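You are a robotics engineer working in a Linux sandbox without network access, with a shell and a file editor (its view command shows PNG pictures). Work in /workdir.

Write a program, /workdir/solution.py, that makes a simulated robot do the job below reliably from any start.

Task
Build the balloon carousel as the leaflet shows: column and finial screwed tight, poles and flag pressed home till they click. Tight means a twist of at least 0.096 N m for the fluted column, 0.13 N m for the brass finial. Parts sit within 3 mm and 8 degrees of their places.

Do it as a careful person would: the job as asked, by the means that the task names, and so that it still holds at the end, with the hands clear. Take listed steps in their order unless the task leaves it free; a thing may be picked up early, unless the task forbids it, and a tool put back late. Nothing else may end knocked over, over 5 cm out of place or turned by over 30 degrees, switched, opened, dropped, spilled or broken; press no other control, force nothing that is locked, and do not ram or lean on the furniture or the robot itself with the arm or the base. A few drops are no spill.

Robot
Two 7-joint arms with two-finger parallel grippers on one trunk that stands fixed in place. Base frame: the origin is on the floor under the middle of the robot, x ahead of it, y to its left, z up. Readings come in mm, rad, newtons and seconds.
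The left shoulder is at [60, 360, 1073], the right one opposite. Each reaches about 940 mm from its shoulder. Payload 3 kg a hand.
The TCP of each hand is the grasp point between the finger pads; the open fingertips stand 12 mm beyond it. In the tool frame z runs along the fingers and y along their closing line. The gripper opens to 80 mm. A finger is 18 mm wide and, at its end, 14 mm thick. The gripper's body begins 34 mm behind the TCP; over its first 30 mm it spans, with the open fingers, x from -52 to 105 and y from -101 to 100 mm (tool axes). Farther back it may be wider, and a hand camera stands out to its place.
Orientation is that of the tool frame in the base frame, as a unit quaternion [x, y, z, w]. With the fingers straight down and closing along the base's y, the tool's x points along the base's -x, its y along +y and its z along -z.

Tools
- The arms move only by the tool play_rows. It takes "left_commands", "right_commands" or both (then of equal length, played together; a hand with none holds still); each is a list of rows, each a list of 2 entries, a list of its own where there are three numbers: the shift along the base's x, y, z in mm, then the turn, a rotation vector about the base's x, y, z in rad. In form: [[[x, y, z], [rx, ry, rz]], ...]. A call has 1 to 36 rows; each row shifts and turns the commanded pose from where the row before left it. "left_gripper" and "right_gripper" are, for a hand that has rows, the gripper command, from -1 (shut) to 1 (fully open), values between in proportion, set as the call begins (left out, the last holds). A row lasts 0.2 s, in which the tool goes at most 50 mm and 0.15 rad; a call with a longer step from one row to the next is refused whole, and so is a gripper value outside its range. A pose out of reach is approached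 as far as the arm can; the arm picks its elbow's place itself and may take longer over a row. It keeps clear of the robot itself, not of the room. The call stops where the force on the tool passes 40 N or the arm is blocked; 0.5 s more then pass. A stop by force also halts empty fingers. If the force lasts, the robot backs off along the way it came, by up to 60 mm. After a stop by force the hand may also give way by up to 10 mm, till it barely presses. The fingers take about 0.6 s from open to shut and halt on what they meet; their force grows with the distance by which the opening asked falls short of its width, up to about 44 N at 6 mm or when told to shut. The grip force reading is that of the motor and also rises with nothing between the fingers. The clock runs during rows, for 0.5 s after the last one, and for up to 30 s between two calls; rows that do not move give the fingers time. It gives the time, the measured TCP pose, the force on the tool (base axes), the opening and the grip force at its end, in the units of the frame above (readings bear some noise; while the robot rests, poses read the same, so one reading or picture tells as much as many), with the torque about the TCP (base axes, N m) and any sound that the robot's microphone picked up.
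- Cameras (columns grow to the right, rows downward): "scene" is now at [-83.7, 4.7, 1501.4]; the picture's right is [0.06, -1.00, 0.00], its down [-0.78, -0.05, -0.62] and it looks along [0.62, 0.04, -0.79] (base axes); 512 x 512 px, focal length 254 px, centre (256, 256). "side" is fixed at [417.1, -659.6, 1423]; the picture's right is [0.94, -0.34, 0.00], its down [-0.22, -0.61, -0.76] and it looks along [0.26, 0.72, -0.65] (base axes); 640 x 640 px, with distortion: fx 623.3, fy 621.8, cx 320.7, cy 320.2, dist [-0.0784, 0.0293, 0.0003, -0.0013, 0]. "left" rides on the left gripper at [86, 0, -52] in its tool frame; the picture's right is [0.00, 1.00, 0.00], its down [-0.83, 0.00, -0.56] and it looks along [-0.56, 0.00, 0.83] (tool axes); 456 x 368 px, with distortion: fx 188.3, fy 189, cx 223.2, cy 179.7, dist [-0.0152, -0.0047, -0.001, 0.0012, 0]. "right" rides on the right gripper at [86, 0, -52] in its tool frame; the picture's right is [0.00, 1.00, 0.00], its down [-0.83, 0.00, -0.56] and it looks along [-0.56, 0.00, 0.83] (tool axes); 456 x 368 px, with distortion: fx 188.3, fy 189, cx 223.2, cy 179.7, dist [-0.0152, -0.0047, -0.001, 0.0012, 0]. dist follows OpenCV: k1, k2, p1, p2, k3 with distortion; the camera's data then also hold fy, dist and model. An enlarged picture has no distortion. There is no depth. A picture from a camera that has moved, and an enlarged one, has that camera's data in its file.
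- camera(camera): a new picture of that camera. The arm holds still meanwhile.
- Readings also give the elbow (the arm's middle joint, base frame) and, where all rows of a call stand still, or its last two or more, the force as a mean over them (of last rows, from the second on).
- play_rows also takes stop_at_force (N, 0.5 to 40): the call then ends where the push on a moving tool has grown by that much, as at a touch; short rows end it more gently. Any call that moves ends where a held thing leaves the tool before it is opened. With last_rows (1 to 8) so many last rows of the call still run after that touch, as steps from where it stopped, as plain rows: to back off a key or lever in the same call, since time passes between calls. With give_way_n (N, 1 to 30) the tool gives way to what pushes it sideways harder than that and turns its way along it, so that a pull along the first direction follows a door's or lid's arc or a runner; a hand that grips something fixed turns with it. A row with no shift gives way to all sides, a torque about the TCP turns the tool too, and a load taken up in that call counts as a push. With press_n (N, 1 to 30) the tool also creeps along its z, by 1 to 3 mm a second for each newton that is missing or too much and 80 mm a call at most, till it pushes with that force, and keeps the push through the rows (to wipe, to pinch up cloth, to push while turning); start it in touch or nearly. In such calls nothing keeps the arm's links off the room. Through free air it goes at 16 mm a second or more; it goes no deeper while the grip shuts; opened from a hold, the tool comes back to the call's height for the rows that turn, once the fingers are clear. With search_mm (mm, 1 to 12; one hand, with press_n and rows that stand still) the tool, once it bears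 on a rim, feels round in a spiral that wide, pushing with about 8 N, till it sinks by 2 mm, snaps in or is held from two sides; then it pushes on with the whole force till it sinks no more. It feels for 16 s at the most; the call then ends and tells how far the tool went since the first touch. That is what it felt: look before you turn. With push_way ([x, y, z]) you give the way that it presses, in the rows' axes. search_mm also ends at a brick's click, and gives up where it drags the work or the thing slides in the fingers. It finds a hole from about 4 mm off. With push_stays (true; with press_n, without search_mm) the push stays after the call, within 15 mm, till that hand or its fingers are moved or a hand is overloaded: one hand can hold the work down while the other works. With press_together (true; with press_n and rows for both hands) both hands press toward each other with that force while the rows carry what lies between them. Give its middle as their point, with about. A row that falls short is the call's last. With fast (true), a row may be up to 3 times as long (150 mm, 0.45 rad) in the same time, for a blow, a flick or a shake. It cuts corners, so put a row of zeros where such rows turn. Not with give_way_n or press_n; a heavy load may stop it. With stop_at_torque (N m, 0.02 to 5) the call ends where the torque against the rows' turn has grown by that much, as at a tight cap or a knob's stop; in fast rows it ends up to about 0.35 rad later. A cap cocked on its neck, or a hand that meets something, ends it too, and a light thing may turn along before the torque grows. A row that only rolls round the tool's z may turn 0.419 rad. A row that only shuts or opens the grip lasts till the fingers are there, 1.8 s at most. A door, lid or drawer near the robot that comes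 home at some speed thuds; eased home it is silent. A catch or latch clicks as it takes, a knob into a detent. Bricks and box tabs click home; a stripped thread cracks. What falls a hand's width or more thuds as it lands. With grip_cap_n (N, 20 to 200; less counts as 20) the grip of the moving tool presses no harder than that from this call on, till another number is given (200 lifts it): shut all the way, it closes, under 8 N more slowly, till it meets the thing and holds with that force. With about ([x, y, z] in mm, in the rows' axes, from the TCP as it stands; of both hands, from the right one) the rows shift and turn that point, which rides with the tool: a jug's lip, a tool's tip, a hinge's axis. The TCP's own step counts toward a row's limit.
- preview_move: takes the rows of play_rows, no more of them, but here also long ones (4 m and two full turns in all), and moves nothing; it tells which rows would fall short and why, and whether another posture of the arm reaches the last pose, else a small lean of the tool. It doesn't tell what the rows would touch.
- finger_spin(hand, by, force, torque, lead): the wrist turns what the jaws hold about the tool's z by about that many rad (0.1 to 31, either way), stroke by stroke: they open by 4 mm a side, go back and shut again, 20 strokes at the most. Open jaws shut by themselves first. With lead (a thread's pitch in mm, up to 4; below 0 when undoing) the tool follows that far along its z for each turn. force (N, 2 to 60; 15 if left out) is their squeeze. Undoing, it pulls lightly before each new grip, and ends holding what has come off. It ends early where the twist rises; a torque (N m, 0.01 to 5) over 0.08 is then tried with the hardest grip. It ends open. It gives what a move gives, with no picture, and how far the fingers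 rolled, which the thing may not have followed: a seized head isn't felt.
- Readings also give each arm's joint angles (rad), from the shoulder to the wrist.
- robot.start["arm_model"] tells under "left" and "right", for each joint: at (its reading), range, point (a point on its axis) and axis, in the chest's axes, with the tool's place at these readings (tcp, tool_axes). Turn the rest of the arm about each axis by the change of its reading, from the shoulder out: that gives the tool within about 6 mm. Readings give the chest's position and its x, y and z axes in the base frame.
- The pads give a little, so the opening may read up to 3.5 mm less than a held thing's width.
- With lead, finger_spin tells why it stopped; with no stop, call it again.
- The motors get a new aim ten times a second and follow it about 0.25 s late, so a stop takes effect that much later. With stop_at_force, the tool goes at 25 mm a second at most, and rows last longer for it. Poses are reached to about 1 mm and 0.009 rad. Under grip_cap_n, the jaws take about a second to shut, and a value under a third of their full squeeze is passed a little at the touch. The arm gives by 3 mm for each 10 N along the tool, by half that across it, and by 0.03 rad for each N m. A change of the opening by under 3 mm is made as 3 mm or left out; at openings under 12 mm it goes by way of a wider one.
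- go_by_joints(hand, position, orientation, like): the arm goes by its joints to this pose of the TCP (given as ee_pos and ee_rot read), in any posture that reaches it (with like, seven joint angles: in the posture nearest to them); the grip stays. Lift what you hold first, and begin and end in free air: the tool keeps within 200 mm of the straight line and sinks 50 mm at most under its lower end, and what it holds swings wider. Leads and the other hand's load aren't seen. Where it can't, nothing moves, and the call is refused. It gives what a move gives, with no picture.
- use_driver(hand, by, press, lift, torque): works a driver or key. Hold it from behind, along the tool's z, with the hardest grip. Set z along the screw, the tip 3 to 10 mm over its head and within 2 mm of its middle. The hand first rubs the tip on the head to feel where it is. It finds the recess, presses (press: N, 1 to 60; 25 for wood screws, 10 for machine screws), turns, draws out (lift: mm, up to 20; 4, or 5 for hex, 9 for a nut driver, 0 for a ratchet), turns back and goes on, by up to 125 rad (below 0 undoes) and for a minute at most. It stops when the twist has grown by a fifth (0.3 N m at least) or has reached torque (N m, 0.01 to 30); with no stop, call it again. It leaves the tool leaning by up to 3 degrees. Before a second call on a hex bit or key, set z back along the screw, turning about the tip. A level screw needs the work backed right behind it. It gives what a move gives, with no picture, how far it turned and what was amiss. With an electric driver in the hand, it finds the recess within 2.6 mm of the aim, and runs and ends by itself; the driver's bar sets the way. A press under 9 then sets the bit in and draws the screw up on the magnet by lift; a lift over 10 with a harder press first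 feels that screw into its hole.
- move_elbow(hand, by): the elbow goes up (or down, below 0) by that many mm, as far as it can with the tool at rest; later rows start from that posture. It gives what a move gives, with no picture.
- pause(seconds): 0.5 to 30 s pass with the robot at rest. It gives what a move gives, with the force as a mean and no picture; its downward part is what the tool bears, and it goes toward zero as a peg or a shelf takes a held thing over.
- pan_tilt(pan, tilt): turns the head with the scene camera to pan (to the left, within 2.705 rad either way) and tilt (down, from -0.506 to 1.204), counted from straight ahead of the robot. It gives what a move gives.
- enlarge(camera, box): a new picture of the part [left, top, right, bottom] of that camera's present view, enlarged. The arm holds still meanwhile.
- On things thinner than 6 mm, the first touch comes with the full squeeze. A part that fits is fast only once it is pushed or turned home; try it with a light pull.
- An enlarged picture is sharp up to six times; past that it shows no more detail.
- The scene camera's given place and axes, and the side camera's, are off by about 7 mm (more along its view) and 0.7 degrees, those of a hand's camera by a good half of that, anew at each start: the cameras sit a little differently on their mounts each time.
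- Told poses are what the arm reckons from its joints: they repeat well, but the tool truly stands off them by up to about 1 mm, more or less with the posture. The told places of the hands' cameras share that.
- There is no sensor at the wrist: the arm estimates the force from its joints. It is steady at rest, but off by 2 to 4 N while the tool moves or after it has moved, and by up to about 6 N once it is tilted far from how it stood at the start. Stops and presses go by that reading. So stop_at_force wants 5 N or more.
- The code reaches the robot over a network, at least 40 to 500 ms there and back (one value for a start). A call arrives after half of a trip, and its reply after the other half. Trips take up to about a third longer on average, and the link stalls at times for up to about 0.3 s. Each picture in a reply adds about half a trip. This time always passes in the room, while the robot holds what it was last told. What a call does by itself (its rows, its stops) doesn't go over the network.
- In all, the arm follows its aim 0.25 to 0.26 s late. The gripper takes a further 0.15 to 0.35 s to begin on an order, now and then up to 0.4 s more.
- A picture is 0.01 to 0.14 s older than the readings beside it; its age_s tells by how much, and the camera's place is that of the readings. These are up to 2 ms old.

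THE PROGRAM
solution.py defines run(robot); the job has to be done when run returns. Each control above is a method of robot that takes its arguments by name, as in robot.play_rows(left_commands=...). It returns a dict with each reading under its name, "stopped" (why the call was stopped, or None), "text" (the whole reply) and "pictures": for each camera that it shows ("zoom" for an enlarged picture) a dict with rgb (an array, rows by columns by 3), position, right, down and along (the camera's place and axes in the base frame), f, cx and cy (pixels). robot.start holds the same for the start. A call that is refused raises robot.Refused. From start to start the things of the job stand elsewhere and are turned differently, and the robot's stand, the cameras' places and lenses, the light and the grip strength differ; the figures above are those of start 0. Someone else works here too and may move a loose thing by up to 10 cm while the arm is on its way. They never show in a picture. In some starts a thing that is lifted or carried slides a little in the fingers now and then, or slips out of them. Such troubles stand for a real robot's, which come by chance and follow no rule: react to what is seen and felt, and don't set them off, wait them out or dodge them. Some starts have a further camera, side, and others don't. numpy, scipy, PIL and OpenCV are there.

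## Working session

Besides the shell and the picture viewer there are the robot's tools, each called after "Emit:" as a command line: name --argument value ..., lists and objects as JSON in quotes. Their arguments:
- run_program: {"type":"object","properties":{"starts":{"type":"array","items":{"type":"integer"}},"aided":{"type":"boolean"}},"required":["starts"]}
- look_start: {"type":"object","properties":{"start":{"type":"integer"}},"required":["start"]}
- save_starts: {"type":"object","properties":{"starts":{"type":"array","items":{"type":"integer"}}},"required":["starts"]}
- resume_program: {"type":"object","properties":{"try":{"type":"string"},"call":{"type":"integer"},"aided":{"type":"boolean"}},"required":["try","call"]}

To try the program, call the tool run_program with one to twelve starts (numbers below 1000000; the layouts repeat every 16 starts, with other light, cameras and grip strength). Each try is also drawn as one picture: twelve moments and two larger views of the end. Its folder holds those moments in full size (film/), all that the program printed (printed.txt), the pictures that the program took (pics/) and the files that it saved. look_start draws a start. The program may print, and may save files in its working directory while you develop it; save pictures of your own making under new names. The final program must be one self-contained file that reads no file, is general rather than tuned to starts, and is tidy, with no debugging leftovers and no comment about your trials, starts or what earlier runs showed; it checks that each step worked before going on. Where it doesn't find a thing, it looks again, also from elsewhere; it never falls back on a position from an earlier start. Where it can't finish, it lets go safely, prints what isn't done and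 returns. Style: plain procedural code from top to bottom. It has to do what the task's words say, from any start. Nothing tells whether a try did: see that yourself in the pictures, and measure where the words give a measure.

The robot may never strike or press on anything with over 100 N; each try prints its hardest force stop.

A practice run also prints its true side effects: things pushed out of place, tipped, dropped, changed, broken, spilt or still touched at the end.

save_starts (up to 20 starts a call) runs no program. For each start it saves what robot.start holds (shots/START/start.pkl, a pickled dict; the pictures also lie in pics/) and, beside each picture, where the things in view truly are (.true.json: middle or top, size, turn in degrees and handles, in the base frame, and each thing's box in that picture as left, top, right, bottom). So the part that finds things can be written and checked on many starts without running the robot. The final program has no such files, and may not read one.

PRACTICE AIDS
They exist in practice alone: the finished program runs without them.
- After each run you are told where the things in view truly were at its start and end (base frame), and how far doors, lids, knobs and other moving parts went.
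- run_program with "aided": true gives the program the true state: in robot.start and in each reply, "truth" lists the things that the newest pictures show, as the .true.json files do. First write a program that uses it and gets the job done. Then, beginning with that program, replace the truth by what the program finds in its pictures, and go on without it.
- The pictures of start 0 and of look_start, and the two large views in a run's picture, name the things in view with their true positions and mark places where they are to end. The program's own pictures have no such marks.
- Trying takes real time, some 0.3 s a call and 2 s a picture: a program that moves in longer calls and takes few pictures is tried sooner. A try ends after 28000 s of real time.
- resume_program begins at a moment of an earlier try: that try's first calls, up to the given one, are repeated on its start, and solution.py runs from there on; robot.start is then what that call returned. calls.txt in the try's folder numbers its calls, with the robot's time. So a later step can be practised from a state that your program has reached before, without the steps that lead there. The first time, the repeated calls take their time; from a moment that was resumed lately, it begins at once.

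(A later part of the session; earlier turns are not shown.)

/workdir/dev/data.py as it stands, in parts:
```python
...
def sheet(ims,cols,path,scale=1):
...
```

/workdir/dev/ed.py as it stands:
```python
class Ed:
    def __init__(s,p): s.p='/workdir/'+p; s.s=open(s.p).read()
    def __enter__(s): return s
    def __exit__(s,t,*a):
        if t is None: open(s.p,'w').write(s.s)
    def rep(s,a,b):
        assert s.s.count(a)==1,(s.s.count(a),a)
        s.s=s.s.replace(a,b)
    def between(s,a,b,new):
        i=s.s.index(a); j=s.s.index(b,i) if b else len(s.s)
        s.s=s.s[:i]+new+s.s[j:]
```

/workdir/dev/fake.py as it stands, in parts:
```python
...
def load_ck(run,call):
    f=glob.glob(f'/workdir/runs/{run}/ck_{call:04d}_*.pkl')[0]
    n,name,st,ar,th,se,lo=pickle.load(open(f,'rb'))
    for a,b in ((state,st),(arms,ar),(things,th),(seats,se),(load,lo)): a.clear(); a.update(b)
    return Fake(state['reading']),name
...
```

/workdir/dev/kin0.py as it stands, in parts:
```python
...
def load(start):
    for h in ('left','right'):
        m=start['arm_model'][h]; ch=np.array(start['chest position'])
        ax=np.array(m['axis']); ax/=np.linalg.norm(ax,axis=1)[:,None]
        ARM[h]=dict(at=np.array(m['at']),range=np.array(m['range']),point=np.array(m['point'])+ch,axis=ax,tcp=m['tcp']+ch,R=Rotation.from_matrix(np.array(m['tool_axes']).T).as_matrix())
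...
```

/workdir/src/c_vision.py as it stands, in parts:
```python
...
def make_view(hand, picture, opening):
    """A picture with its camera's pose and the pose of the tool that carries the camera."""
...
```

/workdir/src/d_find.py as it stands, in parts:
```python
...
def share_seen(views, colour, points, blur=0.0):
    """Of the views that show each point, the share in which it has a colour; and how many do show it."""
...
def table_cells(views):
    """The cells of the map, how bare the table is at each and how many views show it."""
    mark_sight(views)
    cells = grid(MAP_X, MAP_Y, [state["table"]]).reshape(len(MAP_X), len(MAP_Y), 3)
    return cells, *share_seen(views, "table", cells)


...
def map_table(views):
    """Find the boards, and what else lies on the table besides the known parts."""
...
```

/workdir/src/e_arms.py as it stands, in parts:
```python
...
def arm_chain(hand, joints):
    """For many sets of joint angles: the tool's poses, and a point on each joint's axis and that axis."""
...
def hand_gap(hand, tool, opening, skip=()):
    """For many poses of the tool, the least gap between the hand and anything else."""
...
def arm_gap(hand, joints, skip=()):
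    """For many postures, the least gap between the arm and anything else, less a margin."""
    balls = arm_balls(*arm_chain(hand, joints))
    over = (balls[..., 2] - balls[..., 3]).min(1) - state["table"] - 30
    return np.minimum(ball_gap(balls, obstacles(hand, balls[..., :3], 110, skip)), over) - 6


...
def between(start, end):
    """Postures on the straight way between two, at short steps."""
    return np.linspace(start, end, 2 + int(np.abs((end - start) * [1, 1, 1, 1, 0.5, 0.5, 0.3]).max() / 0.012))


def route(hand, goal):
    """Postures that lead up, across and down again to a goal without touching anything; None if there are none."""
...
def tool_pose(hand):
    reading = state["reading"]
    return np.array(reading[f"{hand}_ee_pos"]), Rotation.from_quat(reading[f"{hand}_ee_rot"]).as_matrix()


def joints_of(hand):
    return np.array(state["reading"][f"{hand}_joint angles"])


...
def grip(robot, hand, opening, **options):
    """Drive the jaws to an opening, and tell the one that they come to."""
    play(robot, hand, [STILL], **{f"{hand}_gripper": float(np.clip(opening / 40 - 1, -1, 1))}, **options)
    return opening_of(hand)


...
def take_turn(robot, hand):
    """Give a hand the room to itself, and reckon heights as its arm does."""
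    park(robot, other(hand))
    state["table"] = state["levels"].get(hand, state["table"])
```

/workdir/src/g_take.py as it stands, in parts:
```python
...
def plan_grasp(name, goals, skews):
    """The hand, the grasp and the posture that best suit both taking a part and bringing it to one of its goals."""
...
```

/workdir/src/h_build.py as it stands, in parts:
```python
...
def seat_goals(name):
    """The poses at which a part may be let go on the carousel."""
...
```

```bash
cd /workdir && cat dev/x_trace.py dev/fake.py dev/build.py dev/vt.py dev/data.py dev/lib0.py; cat /tmp/t.py; ls runs | tail -20
```

```text
import time as _t, pickle as _p, functools as _f
np.set_printoptions(suppress=True,linewidth=200,precision=2)
_T0=_t.time(); _R={}
def _short(x):
    if isinstance(x,dict): return '{..}'
    if isinstance(x,tuple) and len(x)==2 and isinstance(x[1],np.ndarray) and x[1].shape==(3,3):
        return f"<{x[0].round(1)} h{np.degrees(heading(x[1])):.0f} t{np.degrees(tilt(x[1])):.1f}>"
    if isinstance(x,(tuple,)): return '('+','.join(_short(y) for y in x)+')'
    if isinstance(x,list): return f'[{len(x)}]'
    if isinstance(x,np.ndarray): return str(x.round(2)) if x.size<8 else f'arr{x.shape}'
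    if isinstance(x,(float,np.floating)): return f'{x:.2f}'
    if isinstance(x,(str,int,bool,np.integer,np.bool_)) or x is None: return str(x)
    return ''
_D=[0]
def _wrap(name,after=None,only=None):
    f=globals()[name]
    def g(*a,**k):
        if only and _R.get('stack',[''])[-1] not in only: return f(*a,**k)
        _R.setdefault('stack',['']).append(name); _D[0]+=1; out='!'
        try:
            r=f(*a,**k); out=_short(r); return r
        finally:
            _D[0]-=1; _R['stack'].pop()
            try: extra=after(*a) if after else ''
            except Exception as ex: extra='?'+repr(ex)
            print(f"{state['reading']['time']:6.0f} {_R.get('n',0):4d} "+' '*_D[0]+name,' '.join(s for s in map(_short,a) if s),' '.join(f'{x}={_short(y)}' for x,y in k.items()),'->',out,extra)
    globals()[name]=g
def _force(r,h,*a): return f"z {tool_pose(h)[0].round(1)} F {state['reading'][h+'_force']} op {opening_of(h)} clicks {state['clicks']}"
_wrap('take_stock',lambda *a:'\n'+'\n'.join(f'      {n} {_short(p)}' for n,p in things.items())+f"\n      levels {state['levels']} offs {[o.round(3) for o in state['offset'].values()]}")
for n in ('fit_part','bring_base_near','clear_the_way','shift_aside','look_closely','come_down_on','spin','look_at_seat','look_at_tip','carry','lay_down'): _wrap(n)
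_wrap('locate',lambda v,n:_short(things[n]))
_wrap('pick_up',lambda *a:load and f"{load['hand']} w {load['width']} slant {np.degrees(slant_of(load['pose'])):.0f} {_short(load['pose'])}")
_wrap('look_at_load',lambda *a:_short(load['pose'])+_short(load_pose()))
_wrap('look_at_base',lambda *a:_short(things['base']))
_wrap('inspect',lambda r,h,n,*a:_short(seats.get(n))+f" over {seats[n][0][2]-FITS[kind_of(n)][0]:.1f}")
_wrap('fit',only=('inspect','look_at_base','look_at_tip'))
_wrap('search',only=('locate',))
_wrap('lower',_force); _wrap('press',_force)
class _Robot:
    def __init__(s,r): s.r=r; s.start=r.start; s.Refused=r.Refused
    def __getattr__(s,n):
        def call(**k):
            _R['n']=_R.get('n',0)+1
            out=getattr(s.r,n)(**k)
            lines=[l for l in out['text'].split('\n') if l.startswith(('heard','stopped')) and 'changed by as much as was asked' not in l and 'rose to the torque' not in l]
            if lines: print('            ***',n,lines)
            return out
        return call
_fit_part=fit_part
def fit_part(robot,name):
    _p.dump((_R.get('n',0),name,{k:v for k,v in state.items()},dict(arms),dict(things),dict(seats),dict(load)),open(f"ck_{_R.get('n',0):04d}_{name.replace(' ','')}.pkl",'wb'))
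    return _fit_part(robot,name)
_run=run
def run(robot):
    _run(_Robot(robot))
    print('real',round(_t.time()-_T0),'cpu',round(_t.process_time()))
exec(open('/workdir/dev/vt.py').read())
# a kinematic stand-in for the robot, to check plans without the simulator
class Fake:
    def __init__(s,start): s.start=start; s.r=dict(start); s.n=0; s.say=True
    def set(s,h,q):
        p,R=arm_chain(h,q[None])[0]; s.r=dict(s.r); s.r[h+'_joint angles']=q; s.r[h+'_ee_pos']=p[0]; s.r[h+'_ee_rot']=Rotation.from_matrix(R[0]).as_quat(); return s.r
    def go_by_joints(s,hand,position,orientation,like):
        if s.say: print('  gbj',hand,np.round(position),np.round(like,2))
        return s.set(hand,np.array(like))
    def play_rows(s,**k):
        h='left' if 'left_commands' in k else 'right'; rows=np.array(k[h+'_commands']); q=joints_of(h)[None]; p,R=tool_pose(h)
        for d,w in rows: p=p+d; R=turn(w)@R; q=solve_joints(h,(p[None],R[None]),q)[0]
        if s.say and rows.any(): print('  rows',h,len(rows),p.round())
        if h+'_gripper' in k: s.r=dict(s.r); s.r[h+'_opening']=40*(k[h+'_gripper']+1)
        return s.set(h,q[0])
def load_cal(s):
    cal=pickle.load(open('/tmp/cal.pkl','rb')); D=cal_log(s); r=Fake(dict(D['start'],pictures=None)); begin(r); state['white']={}
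    for h in HANDS: b,state['offset'][h],state['white'][h]=cal[s,h]
    things['base']=((cal[s,'left'][0][0]+b[0])/2,b[1]); state['table']=things['base'][0][2]
    return r,D['V'],D['C'],truths(s)
def load_ck(run,call):
    f=glob.glob(f'/workdir/runs/{run}/ck_{call:04d}_*.pkl')[0]
    n,name,st,ar,th,se,lo=pickle.load(open(f,'rb'))
    for a,b in ((state,st),(arms,ar),(things,th),(seats,se),(load,lo)): a.clear(); a.update(b)
    return Fake(state['reading']),name
def pic(run,n):
    import json
    f=glob.glob(f'/workdir/runs/{run}/pics/{n:03d}_zoom.png')[0]; d=json.load(open(f[:-3]+'json')); d['rgb']=cv2.imread(f)[...,::-1].copy(); return d
import sys,glob
dev=sys.argv[1:]
s=''.join(open(f).read() for f in sorted(glob.glob('/workdir/src/[a-y]_*.py')))
for f in dev: s+='\n\n'+open(f).read()
open('/workdir/solution.py','w').write(s); compile(s,'s','exec'); print(len(s.splitlines()),'lines')
import sys,pickle,time; sys.path.insert(0,'/workdir/dev')
from data import *
import glob
for f in sorted(glob.glob('/workdir/src/[a-y]_*.py')): exec(compile(open(f).read(),f,'exec'))
np.set_printoptions(suppress=True,linewidth=200,precision=2)
if 'ground' not in globals():
    def ground(p): return np.full(len(p),720.)
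state.update(offset={h:np.zeros(6) for h in HANDS},white={h:np.array([135.,135,135]) for h in HANDS},table=720.)
def draw(view,items,scale=2,skip=()):
    im=cv2.resize(view['rgb'],None,fx=scale,fy=scale,interpolation=cv2.INTER_CUBIC).copy()
    for it in items:
        kind,pose=it[:2]
        P,u,n,k=seen_edges(view,kind,pose,skip or tuple(it[2:]))
        for x,y in (u+.5)*scale-.5: cv2.circle(im,(int(round(x)),int(round(y))),0 if scale<1.4 else 1,(0,255,255),-1)
    return im
def logview(run,name):
    for e in pickle.load(open(f'/workdir/runs/{run}/log.pkl','rb')):
        if e['name']==name:
            v=make_view(e['hand'],e['pic'],e['read'][e['hand']+'_opening']); v['read']=e['read']; return v
def toolpose(r,h): return np.array(r[h+'_ee_pos']),Rotation.from_quat(r[h+'_ee_rot']).as_matrix()
TN={'base':'carousel base','canopy':'striped canopy','column':'fluted column','pole':'brass pole','balloon':'little balloon','finial':'brass finial','flag':'little flag'}
def err(T,name,pose):
    k=kind_of(name); c=pose[0]+pose[1][:,2]*length_of(k)/2
    if k=='flag': c=c+pose[1][:,0]*6.5
    t=min([t for t in T if t['name']==TN[k]],key=lambda t:np.linalg.norm(t['centre']-c))
    return c-t['centre'],t
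import pickle,glob,numpy as np
def survey_log(s):
    L=pickle.load(open(glob.glob(f'/workdir/runs/01[45]_start{s}/log.pkl')[0],'rb'))
    import json
    th={}
    for f in sorted(glob.glob(f'/workdir/shots/{s%16}/pics/*.true.json')):
        for t in json.load(open(f))['things']: th[(t['name'],round(t['centre'][0]/8),round(t['centre'][1]/8))]=t
    out=list(th.values())
    for t in L[-1]['things']:
        if all(np.linalg.norm(np.array(t['centre'])-o['centre'])>4 for o in out): out.append(t)
    return L[:-1],out,L[-1]['start']
def sheet(ims,cols,path,scale=1):
    import cv2
    h=max(i.shape[0] for i in ims); w=max(i.shape[1] for i in ims)
    M=np.zeros((h*((len(ims)+cols-1)//cols),w*cols,3),np.uint8)
    for k,i in enumerate(ims):
        if i.ndim==2: i=np.stack([i]*3,-1)
        M[k//cols*h:k//cols*h+i.shape[0],k%cols*w:k%cols*w+i.shape[1]]=np.clip(i,0,255)
    if scale!=1: M=cv2.resize(M,None,fx=scale,fy=scale,interpolation=cv2.INTER_AREA if scale<1 else cv2.INTER_CUBIC)
    cv2.imwrite(path,M[...,::-1])
def truths(s):
    return survey_log(16+s%16)[1]
def cal_log(s):
    return pickle.load(open(glob.glob(f'/workdir/runs/*_start{s}/log.pkl')[0],'rb'))
import numpy as np, cv2, json
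from PIL import Image
from scipy.spatial.transform import Rotation as Rot
DOWN = Rot.from_quat([0,1,0,0])
S={}
def note(r):
    S['r']=r
    return r
def pose(h):
    r=S['r']; return np.array(r[h+'_ee_pos'],float), Rot.from_quat(r[h+'_ee_rot'])
def orient(yaw=0,pitch=0):
    return Rot.from_euler('z',yaw,degrees=True)*Rot.from_euler('y',-pitch,degrees=True)*DOWN
def move(robot,h,p,R=None,step=40,**kw):
    p0,R0=pose(h)
    if R is None: R=R0
    d=np.array(p,float)-p0; w=(R*R0.inv()).as_rotvec()
    n=int(max(1,np.ceil(np.linalg.norm(d)/step),np.ceil(np.linalg.norm(w)/0.14)))
    rows=[[list(d/n),list(w/n)]]*n
    for i in range(0,n,36):
        r=note(robot.play_rows(**{h+'_commands':rows[i:i+36]},**kw))
    if r['stopped']: print('STOP',r['stopped'])
    return r
def cam(robot,h):
    return robot.camera(camera=h)['pictures'][h]
def project(c,P):
    d=np.atleast_2d(P)-c['position']
    x=d@c['right']/(d@c['along']); y=d@c['down']/(d@c['along'])
    if 'dist' in c:
        k1,k2,p1,p2,k3=c['dist']; r2=x*x+y*y; g=1+k1*r2+k2*r2*r2+k3*r2**3
        x,y=x*g+2*p1*x*y+p2*(r2+2*x*x), y*g+p1*(r2+2*y*y)+2*p2*x*y
    return np.stack([c['cx']+c['f']*x,c['cy']+c.get('fy',c['f'])*y],-1)
def zoom(robot,h,c,P,half,name=None):
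    u,v=project(c,P)[0]
    H,W=c['rgb'].shape[:2]
    hv=half*H/W
    u=np.clip(u,half,W-half); v=np.clip(v,hv,H-hv)
    z=robot.enlarge(camera=h,box=[int(u-half),int(v-hv),int(u+half),int(v+hv)])['pictures']['zoom']
    if name: Image.fromarray(z['rgb']).save(name+'.png')
    return z
def look(robot,h,P,dist,yaw,pitch):
    R=orient(yaw,pitch)
    al=R.apply([-0.5613,0,0.8276]); c=np.array(P)-al*dist
    p=c-R.apply([86,0,-52])
    print('look',p.round())
    move(robot,h,p,R)
    return cam(robot,h)
import pickle
LOG=[]
def keep(name,z,h=None):
    r=S['r']
    LOG.append(dict(name=name,pic=z,hand=h,read={k:v for k,v in r.items() if k not in('pictures','text')}))
def dump():
    pickle.dump(LOG,open('log.pkl','wb'))
def nominal(h):
    p,R=pose(h)
    return dict(position=p+R.apply([86,0,-52]),right=R.apply([0,1,0]),down=R.apply([-0.8276,0,-0.5613]),along=R.apply([-0.5613,0,0.8276]),f=188.3,fy=189,cx=223.2,cy=179.7,dist=[-0.0152,-0.0047,-0.001,0.0012,0],rgb=np.zeros((368,456,3)))
def aim(robot,h,P,dist,yaw,pitch,roll=0):
    R=orient(yaw,pitch)*Rot.from_euler('x',roll,degrees=True)
    al=R.apply([-0.5613,0,0.8276]); c=np.array(P)-al*dist
    p=c-R.apply([86,0,-52])
    r=move(robot,h,p,R)
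    q,Q=pose(h)
    print('aim',p.round(1),(q-p).round(1),(Q*R.inv()).as_rotvec().round(4),r[h+'_joint angles'],r[h+'_force'],r[h+'_ft_torque'])
def snap(robot,h,P,size,name):
    c=nominal(h)
    half=max(38,size/2*188/np.linalg.norm(np.array(P)-c['position']))
    z=zoom(robot,h,c,P,half,name); keep(name,z,h); return z
def truth(robot,name):
    out=[]
    for t in S.get('truth',[]):
        if t['name']==name: out.append(t)
    return out
def show(r,h,tag=''):
    extra=[l for l in r['text'].split('\n') if not l.startswith(('left_','right_','chest','head','time','left joints','right joints'))]
    print(tag,'t',r['time'],r[h+'_ee_pos'],r[h+'_ee_rot'],'F',r[h+'_force'],'T',r[h+'_ft_torque'],'op',r[h+'_opening'],r[h+'_grip_force'],extra)
ZERO=[[0,0,0],[0,0,0]]
def grip(robot,h,mm,**kw):
    r=note(robot.play_rows(**{h+'_commands':[ZERO],h+'_gripper':float(np.clip(mm/40-1,-1,1))},**kw)); return r
def settle(robot,h,p,R,n=3):
    for i in range(n):
        move(robot,h,p,R)
        q,Q=pose(h)
        e=q-p; w=(Q*R.inv()).as_rotvec()
        print('  settle',e.round(1),w.round(4))
        if np.linalg.norm(e)<0.3 and np.linalg.norm(w)<0.003: break
def tr(r,names):
    for t in r.get('truth',[]):
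        if t['name'] in names: print('   ',t['name'],t['centre'],t['yaw'],t['tilt'],t['foot_top_z'])
def yaws(robot,h,names=('fluted column','carousel base','brass finial')):
    r=robot.camera(camera=h)
    return {t['name'][-6:]:(t['yaw'],t['centre']) for t in r['truth'] if t['name'] in names and t['centre'][2]>740}
exec(open('/workdir/dev/fake.py').read())
r,name=load_ck('021_start42',96)
ims=[np.stack([state['boards']*12,state['boards']*0,state['heights']*4],-1)]
V=[make_view('right' if i<37 else 'left',pic('021_start42',i),80) for i in range(29,45)]
print([v['tool'][0].round() for v in V[::4]])
for n in list(things):
    if n!='base': things.pop(n)
cells,bare,seen=table_cells(V); wood=share_seen(V,'wood',cells+BOARD*UP)[0]
ims.append(np.stack([wood*255,bare*255,seen*40],-1))
map_table(V); ims.append(np.stack([state['boards']*12,state['boards']*0,state['heights']*4],-1))
r,name=load_ck('021_start42',66); ims.append(np.stack([state['boards']*12,state['boards']*0,state['heights']*4],-1))
sheet(ims,2,'/tmp/m.png',1.6)
sheet([v['rgb'] for v in V[8:]],4,'/tmp/m2.png',0.7)
016_start33
016_start34
016_start35
016_start36
016_start37
016_start38
016_start39
017_start42
017_start43
018_start1
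018_start12
018_start15
018_start2
018_start5
018_start7
019_start10
020_start10
021_start42
022_start10
023_start42
```

```bash
cd /workdir && python3 - <<'E'
import sys; sys.path.insert(0,'/workdir/dev')
from ed import Ed
with Ed('dev/fake.py') as e:
    e.rep("f=glob.glob(f'/workdir/runs/{run}/pics/{n:03d}_zoom.png')[0];","f=sorted(glob.glob(f'/workdir/runs/{run}/pics/*_zoom.png'),key=lambda s:int(s.split('/')[-1].split('_')[0]))[n];")
E
ls runs/021_start42 runs/021_start42/pics | head -60; cut -c1-190 runs/021_start42/printed.txt | head -90; head -120 runs/021_start42/calls.txt | cut -c1-140
```

```text
runs/021_start42:
calls.txt
ck_0066_column.pkl
ck_0096_column.pkl
ck_0148_column.pkl
ck_0226_pole1.pkl
ck_0253_pole2.pkl
ck_0291_pole3.pkl
ck_0320_pole4.pkl
ck_0356_balloonred.pkl
ck_0388_balloonblue.pkl
ck_0417_balloonyellow.pkl
ck_0442_balloongreen.pkl
ck_0471_canopy.pkl
ck_0493_finial.pkl
ck_0522_finial.pkl
ck_0616_flag.pkl
film
film.png
pics
printed.txt
solution.py

runs/021_start42/pics:
000_left.json
000_left.png
000_right.json
000_right.png
000_scene.json
000_scene.png
000_side.json
000_side.png
006_zoom.json
006_zoom.png
007_zoom.json
007_zoom.png
008_zoom.json
008_zoom.png
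009_zoom.json
009_zoom.png
012_zoom.json
012_zoom.png
013_zoom.json
013_zoom.png
014_zoom.json
014_zoom.png
015_zoom.json
015_zoom.png
021_zoom.json
021_zoom.png
022_zoom.json
022_zoom.png
024_zoom.json
024_zoom.png
025_zoom.json
025_zoom.png
028_zoom.json
028_zoom.png
029_zoom.json
029_zoom.png
    51   51 take_stock 0  -> None 
      base <[697.8 -71.9 720. ] h28 t0.0>
      canopy <[575.5 175.1 718.9] h-87 t0.0>
      balloon red <[ 554.  -364.6  719.3] h-159 t0.1>
      balloon blue <[659.1  50.1 719. ] h-148 t0.0>
      balloon yellow <[ 760.2 -343.1  720.6] h-118 t0.0>
      balloon green <[ 678.  -354.   719.4] h92 t0.0>
      column <[770.4 199.9 734. ] h74 t0.0>
      pole 1 <[ 715.3 -207.6  726.7] h-150 t0.1>
      pole 2 <[ 655.5 -210.8  726.9] h20 t0.1>
      pole 3 <[ 774.9 -204.7  726.8] h-69 t0.0>
      pole 4 <[ 595.3 -213.9  727. ] h-31 t0.1>
      finial <[716.4 207.4 719.3] h30 t0.0>
      flag <[696.2 104.9 723.5] h156 t92.2>
      levels {'left': np.float64(719.7851008567585), 'right': np.float64(720.1885820105346)} offs [array([ 0.69,  1.32,  2.71,  0.  ,  0.01, -0.01]), array([-2.13,  2.04,  7.07,  0.  , -0.  
    80   54   locate [1] base  -> 0.70 <[698.2 -72.2 719.5] h27 t0.0>
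    86   59   lower right 37.95  -> -0.55 z [697.8 -71.1 777. ] F [-1.1, -0.7, 1.6] op 20.7 clicks 0
    87   60  pick_up base {..}  -> True right w 7.2 slant 23 <[-21.4  -0.   53.5] h-101 t156.9>
    94   66   fit [1] base <[658.9 -83.5 720.2] h27 t0.0> [1] [6]  -> (<[659.  -83.2 719.5] h27 t0.0>,0.87) 
    94   66  look_at_base right  -> None <[659.  -83.2 719.5] h27 t0.0>
    94   66 bring_base_near   -> None 
    94   66   pick_up flag {..} (0,-0.40,0.40,-0.80,0.80)  -> False {}
    94   66  shift_aside flag  -> False 
    94   66 clear_the_way   -> None 
            *** go_by_joints ['stopped (left hand): the arm was blocked; the commanded pose is now the measured one']
   105   72  pick_up column {..}  -> ! {}
   105   72 fit_part column  -> ! 
Looking again, as stopped (left hand): the arm was blocked; the commanded pose is now the measured one.
   130   96 take_stock 1  -> None 
      base <[659.  -82.8 719.3] h27 t0.1>
      canopy <[575.2 173.8 719.9] h93 t0.0>
      balloon red <[ 554.  -365.2  719.9] h15 t0.0>
      balloon blue <[658.9  48.6 719.7] h95 t0.0>
      balloon yellow <[ 761.1 -343.2  719.8] h138 t0.0>
      balloon green <[ 678.2 -354.   719.8] h33 t0.0>
      column <[777.9 207.8 719.8] h-75 t0.0>
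      pole 1 <[ 715.7 -207.8  726.7] h-154 t0.0>
      pole 2 <[ 776.  -204.6  725.8] h61 t0.0>
      pole 3 <[ 655.6 -211.   726.9] h-82 t0.1>
      pole 4 <[ 595.5 -214.2  727. ] h-83 t0.1>
      finial <[716.  205.8 719.7] h147 t0.0>
      flag <[692.2 101.1 732.5] h155 t90.1>
      levels {'left': np.float64(719.7851008567585), 'right': np.float64(720.1885820105346)} offs [array([ 0.69,  1.32,  2.71,  0.  ,  0.01, -0.01]), array([-2.13,  2.04,  7.07,  0.  , -0.  
   130   96 bring_base_near   -> None 
   130   96 clear_the_way   -> None 
   155  100   locate [1] column  -> 11.80 <[769.6 199.5 719.8] h-75 t0.0>
   159  103   locate [1] column  -> 1.08 <[769.6 198.4 719.8] h-75 t0.0>
   167  109   lower left 56.48  -> 10.38 z [769.8 198.8 846.2] F [-0.8, 2.1, 0.3] op 18.9 clicks 0
   167  109  pick_up column {..}  -> ! {}
   167  109 fit_part column  -> ! 
Looking again, as the fingers met something over the column.
   229  148 take_stock 2  -> None 
      base <[658.4 -82.3 720.2] h27 t0.0>
      balloon blue <[659.8  48.4 720.1] h-25 t0.0>
      balloon yellow <[ 760.6 -343.1  720. ] h-145 t0.0>
      balloon green <[ 678.  -353.6  720. ] h-67 t0.0>
      column <[768.8 198.5 733.7] h-28 t0.1>
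      pole 1 <[ 715.2 -207.9  726.7] h104 t0.0>
      pole 2 <[ 775.  -204.7  726.6] h-176 t0.0>
      pole 3 <[ 655.1 -211.   726.8] h-162 t0.0>
      pole 4 <[ 595.1 -214.3  726.4] h38 t0.0>
      finial <[715.7 205.9 719.7] h-103 t0.0>
      flag <[696.4 103.3 723.5] h154 t91.0>
      canopy <[576.1 175.2 719.7] h94 t0.0>
      balloon red <[ 554.1 -364.6  720.1] h123 t0.0>
      levels {'left': np.float64(719.7851008567585), 'right': np.float64(720.1885820105346)} offs [array([ 0.69,  1.32,  2.71,  0.  ,  0.01, -0.01]), array([-2.13,  2.04,  7.07,  0.  , -0.  
   229  148 bring_base_near   -> None 
   229  148   pick_up flag {..} (0,-0.40,0.40,-0.80,0.80)  -> False {}
   229  148  shift_aside flag  -> False 
   229  148 clear_the_way   -> None 
   239  153   locate [1] column  -> 1.32 <[769.6 199.3 733.8] h-28 t0.1>
   246  158   lower left 55.55  -> -0.45 z [769.7 199.  849.4] F [-0.4, 1.1, 1.2] op 18.6 clicks 0
   247  159  pick_up column {..}  -> True left w 4.8 slant 0 <[  0.    0.  115.7] h-167 t180.0>
   252  162  carry {..}  -> 19 
   252  163  look_at_load   -> 0.67 <[  0.   -0.1 116.2] h-167 t179.4><[658.7 -83.1 790.3] h-48 t0.7>
   252  164    fit [1] base <[657.3 -82.3 719.8] h27 t0.0> [1] [6]  -> (<[657.5 -82.2 719.7] h27 t0.0>,0.86) 
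   252  164   look_at_base left  -> None <[657.5 -82.2 719.7] h27 t0.0>
   252  164  look_at_seat [ 0.  0. 42.]  -> [657.47 -82.25 761.75] 
   256  167  lower left 17.21 6  -> 4.71 z [657.4 -82.3 881.2] F [-3.5, 2.5, 1.6] op 4.8 clicks 0
   259  170    fit [1] base <[657.8 -82.2 719.8] h27 t0.0> [1] [6]  -> (<[657.8 -82.3 719.9] h27 t0.0>,0.84) 
   259  170   look_at_base left 0.00  -> None <[657.8 -82.3 719.9] h27 t0.0>
   259  171   fit [1] column <[657.7 -82.4 764.6] h-48 t0.0> [1] [6] pivot=0 -> (<[657.6 -82.3 766.5] h-48 t0.8>,0.76) 
   259  171  inspect left column 8  -> None <[ 0.   0.  46.6] h-75 t0.0> over 4.6
   262  174     fit [1] base <[657.4 -82.6 719.8] h27 t0.0> [1] [6]  -> (<[657.7 -82.7 719.6] h27 t0.0>,0.84) 
   262  174    look_at_base left 0.00  -> None <[657.7 -82.7 719.6] h27 t0.0>
   262  175    fit [1] column <[657.6 -82.8 764.2] h-48 t0.0> [1] [6] pivot=0 -> (<[657.5 -82.9 766.5] h-48 t0.8>,0.78) 
   262  175   inspect left column 8  -> None <[ 0.   0.  46.9] h-75 t0.0> over 4.9
   262  176    fit [1] column <[656.  -81.8 766.5] h-48 t0.0> [1] [6] reaches=(1.50,1,0.60,0.40) -> (<[655.9 -81.6 766.7] h-48 t0.0>,0.68) 
   262  176   look_at_tip left column  -> [655.96 -81.63 905.65] 
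   269  181   lower left 58  -> 0.30 z [655.6 -81.6 873.8] F [0.1, 0.5, 1.7] op 37.8 clicks 0
1 3.2 s go_by_joints
2 4.6 s go_by_joints
3 5.3 s play_rows
4 6.3 s go_by_joints
5 6.4 s enlarge
6 6.5 s enlarge
7 6.7 s enlarge
8 6.8 s enlarge
9 7.6 s play_rows
10 9.0 s go_by_joints
11 9.1 s enlarge
12 9.2 s enlarge
13 9.3 s enlarge
14 9.4 s enlarge
15 11.7 s go_by_joints
16 12.5 s play_rows
17 15.2 s go_by_joints
18 16.5 s go_by_joints
19 16.6 s enlarge
20 16.7 s enlarge
21 16.8 s enlarge
22 16.9 s enlarge
23 17.8 s play_rows
24 18.8 s go_by_joints
25 18.8 s enlarge
26 18.9 s enlarge
27 19.1 s enlarge
28 19.2 s enlarge
29 23.1 s go_by_joints
30 23.2 s enlarge
31 25.6 s go_by_joints
32 25.7 s enlarge
33 28.2 s go_by_joints
34 28.3 s enlarge
35 30.7 s go_by_joints
36 30.9 s enlarge
37 32.7 s go_by_joints
38 32.8 s enlarge
39 35.5 s go_by_joints
40 37.6 s go_by_joints
41 39.6 s go_by_joints
42 41.6 s go_by_joints
43 41.6 s enlarge
44 44.2 s go_by_joints
45 44.2 s enlarge
46 46.6 s go_by_joints
47 46.7 s enlarge
48 49.1 s go_by_joints
49 49.2 s enlarge
50 50.9 s go_by_joints
51 51.0 s enlarge
52 76.9 s play_rows
53 80.0 s go_by_joints
54 80.1 s enlarge
55 81.0 s play_rows
56 81.8 s play_rows
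57 82.5 s play_rows
58 83.3 s play_rows
59 86.1 s play_rows
60 87.3 s play_rows
61 88.1 s play_rows
62 90.3 s play_rows
63 91.1 s play_rows
64 92.1 s play_rows
65 93.5 s play_rows
66 93.5 s enlarge
67 95.7 s play_rows
68 97.6 s go_by_joints
69 99.4 s go_by_joints
70 101.1 s play_rows
71 103.8 s go_by_joints
72 105.1 s go_by_joints
73 106.7 s pause
74 108.7 s go_by_joints
75 110.3 s go_by_joints
76 112.0 s play_rows
77 114.1 s go_by_joints
78 114.2 s enlarge
79 114.4 s enlarge
80 114.5 s enlarge
81 114.6 s enlarge
82 115.4 s play_rows
83 117.0 s go_by_joints
84 117.1 s enlarge
85 117.2 s enlarge
86 117.3 s enlarge
87 117.5 s enlarge
88 120.0 s go_by_joints
89 121.7 s play_rows
90 124.9 s play_rows
91 127.7 s go_by_joints
92 129.6 s go_by_joints
93 129.7 s enlarge
94 129.8 s enlarge
95 130.0 s enlarge
96 130.1 s enlarge
97 152.9 s play_rows
98 154.6 s go_by_joints
99 155.3 s play_rows
100 155.4 s enlarge
101 156.7 s play_rows
102 158.9 s go_by_joints
103 159.0 s enlarge
104 159.8 s play_rows
105 160.6 s play_rows
106 161.4 s play_rows
107 162.2 s play_rows
108 166.1 s play_rows
109 167.3 s play_rows
110 168.9 s pause
111 169.9 s play_rows
112 171.4 s play_rows
113 173.3 s play_rows
114 175.3 s go_by_joints
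115 177.2 s go_by_joints
116 178.0 s play_rows
117 180.1 s go_by_joints
118 180.1 s enlarge
119 180.2 s enlarge
120 180.4 s enlarge
```

```bash
cd /workdir && cat > /tmp/t.py <<'E'
exec(open('/workdir/dev/fake.py').read())
import json
def picn(run,n):
    f=f'/workdir/runs/{run}/pics/{n:03d}_zoom.png'; d=json.load(open(f[:-3]+'json')); d['rgb']=cv2.imread(f)[...,::-1].copy(); return d
r,name=load_ck('021_start42',96)
ims=[np.stack([state['boards']*12,state['boards']*0,state['heights']*4],-1)]
V=[make_view('right' if i<90 else 'left',picn('021_start42',i+1),80) for i in (78,79,80,81,84,85,86,87,93,94,95,96)]
print([v['tool'][0].round() for v in V[::4]])
for n in list(things):
    if n!='base': things.pop(n)
cells,bare,seen=table_cells(V); wood=share_seen(V,'wood',cells+BOARD*UP)[0]
ims.append(np.stack([wood*255,bare*255,seen*40],-1))
map_table(V); ims.append(np.stack([state['boards']*12,state['boards']*0,state['heights']*4],-1))
r,name=load_ck('021_start42',66); ims.append(np.stack([state['boards']*12,state['boards']*0,state['heights']*4],-1))
sheet(ims,2,'/tmp/m.png',1.6)
sheet([v['rgb'] for v in V[8:]],4,'/tmp/m2.png',0.7)
E
python3 /tmp/t.py
```

```text
Traceback (most recent call last):
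  File "/tmp/t.py", line 7, in <module>
    V=[make_view('right' if i<90 else 'left',picn('021_start42',i+1),80) for i in (78,79,80,81,84,85,86,87,93,94,95,96)]
                                             ~~~~^^^^^^^^^^^^^^^^^^^
  File "/tmp/t.py", line 4, in picn
    f=f'/workdir/runs/{run}/pics/{n:03d}_zoom.png'; d=json.load(open(f[:-3]+'json')); d['rgb']=cv2.imread(f)[...,::-1].copy(); return d
                                                                ~~~~^^^^^^^^^^^^^^^
FileNotFoundError: [Errno 2] No such file or directory: '/workdir/runs/021_start42/pics/079_zoom.json'
```

```bash
cd /workdir && ls runs/021_start42/pics | grep png | head -75 | tr '\n' ' '; cat runs/021_start42/pics/006_zoom.json
```

```text
000_left.png 000_right.png 000_scene.png 000_side.png 006_zoom.png 007_zoom.png 008_zoom.png 009_zoom.png 012_zoom.png 013_zoom.png 014_zoom.png 015_zoom.png 021_zoom.png 022_zoom.png 024_zoom.png 025_zoom.png 028_zoom.png 029_zoom.png 030_zoom.png 031_zoom.png 034_zoom.png 036_zoom.png 039_zoom.png 041_zoom.png 043_zoom.png 050_zoom.png 052_zoom.png 055_zoom.png 057_zoom.png 059_zoom.png 063_zoom.png 078_zoom.png 093_zoom.png 094_zoom.png 095_zoom.png 096_zoom.png 099_zoom.png 100_zoom.png 101_zoom.png 102_zoom.png 110_zoom.png 111_zoom.png 112_zoom.png 113_zoom.png 118_zoom.png 121_zoom.png 138_zoom.png 139_zoom.png 140_zoom.png 141_zoom.png 145_zoom.png 146_zoom.png 147_zoom.png 148_zoom.png 157_zoom.png 158_zoom.png 159_zoom.png 160_zoom.png 163_zoom.png 164_zoom.png 165_zoom.png 166_zoom.png 168_zoom.png 169_zoom.png 170_zoom.png 171_zoom.png 177_zoom.png 188_zoom.png 189_zoom.png 195_zoom.png 196_zoom.png 199_zoom.png 201_zoom.png 202_zoom.png 231_zoom.png {"position": [494.1, -300.2, 1131.9], "right": [0.0022, 1.0, 0.0012], "down": [0.8269, -0.0025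, 0.5623], "along": [0.5623, -0.0003, -0.8269], "f": 599.1, "cx": 443.5, "cy": 412.8, "age_s": 0.085}
```

```bash
cd /workdir && sed -i "s/V=\[make_view('right' if i<90 else 'left',picn('021_start42',i+1),80) for i in (78,79,80,81,84,85,86,87,93,94,95,96)\]/V=[make_view('right' if i<105 else 'left',picn('021_start42',i),80) for i in (93,94,95,96,99,100,101,102,110,111,112,113)]/" /tmp/t.py && python3 /tmp/t.py
```

```text
[array([ 601., -265., 1079.]), array([ 640.,  -75., 1080.]), array([ 639.,  -14., 1080.])]
```

View /tmp/m.png

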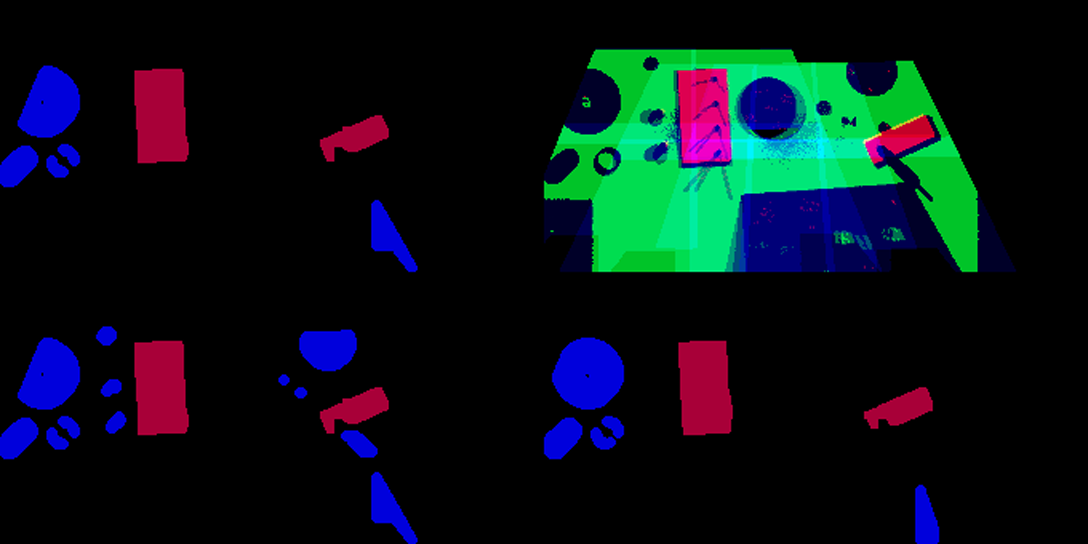

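View /tmp/m2.png

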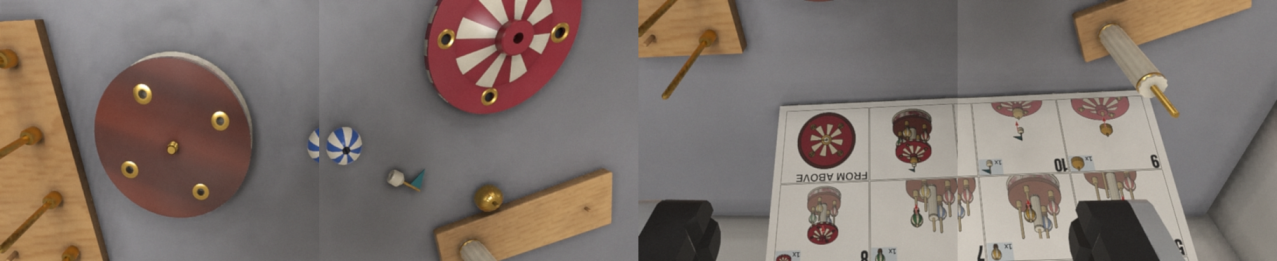

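```bash
cd /workdir && cat > /tmp/t.py <<'E'
exec(open('/workdir/dev/fake.py').read())
r,name=load_ck('021_start42',66)
print(state['wall'],state['front'],joints_of('left'),tool_pose('left')[0],joints_of('right'),tool_pose('right')[0])
plan=plan_grasp('column',seat_goals('column'),(0,)); print(plan)
r.r['stopped']=None
take_turn(r,plan['hand']); grip(r,plan['hand'],plan['opening'])
h=plan['hand']
w=route(h,plan['joints'])
for q in w: print(q, arm_chain(h,q[None])[0][0][0], arm_gap(h,q[None]))
for a,b in ((w[0],w[-1]),):
    P=between(a,b)[::12]; T=arm_chain(h,P)
    print(np.c_[T[0][0],T[1][:,3],arm_gap(h,P),hand_gap(h,T[0],20)])
E
python3 /tmp/t.py
```

```text
451.0 532.0 [-0.55 -0.81  0.49  2.46  0.35  1.43 -0.24] [ 400.3  319.9 1160.1] [ 0.51  0.74  0.01  1.66 -0.5   0.92 -0.97] [657.7 -81.9 814.6]
{'cost': np.float64(3.1750406595886687), 'hand': 'left', 'choice': np.int64(211), 'joints': array([ 0.22,  0.73,  0.  ,  1.41, -0.  ,  1.  , -0.04]), 'opening': 18.4}
  rows right 4 [658. -82. 925.]
  gbj right [ 571. -275. 1100.] [ 0.23 -0.07  0.    2.07 -0.22  1.22 -0.56]
  gbj right [ 400. -380. 1160.] [-0.06 -0.7   0.    2.48 -0.    1.36 -0.06]
[-0.55 -0.81  0.49  2.46  0.36  1.43 -0.24] [ 400.3  319.9 1160.1] [11.72]
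[-0.55 -0.81  0.49  2.46  0.36  1.43 -0.24] [ 400.3  319.9 1160.1] [11.72]
[ 0.04 -0.04  0.25  1.94  0.18  1.21 -0.14] [ 584.77  175.68 1142.27] [-7.]
[ 0.22  0.73  0.    1.41 -0.    1.   -0.04] [770.3  199.85 905.97] [29.43]
[ 0.22  0.73  0.    1.41 -0.    1.   -0.04] [770.3  199.85 905.97] [29.43]
[[ 400.3   319.9  1160.1   -71.34  234.01 1344.32   11.72   28.64]
 [ 435.34  312.12 1173.17  -44.29  265.87 1368.      3.41   30.78]
 [ 473.02  305.91 1179.77  -10.87  294.35 1385.17   -4.12   32.4 ]
 [ 512.91  300.27 1178.77   27.7   318.16 1395.51   -9.61   34.52]
 [ 554.16  294.2  1169.4    69.93  336.33 1398.84  -11.95   38.15]
 [ 595.6   286.8  1151.3   114.21  348.2  1395.15  -20.04   44.17]
 [ 635.85  277.41 1124.58  158.82  353.47 1384.57  -25.21   53.25]
 [ 673.46  265.61 1089.78  202.05  352.21 1367.39  -23.79   65.82]
 [ 707.06  251.27 1047.82  242.3   344.82 1344.04  -16.23   82.03]
 [ 735.49  234.46  999.91  278.08  332.04 1315.08   -3.27  101.86]
 [ 757.87  215.42  947.45  308.17  314.87 1281.16   14.14   63.31]]
```

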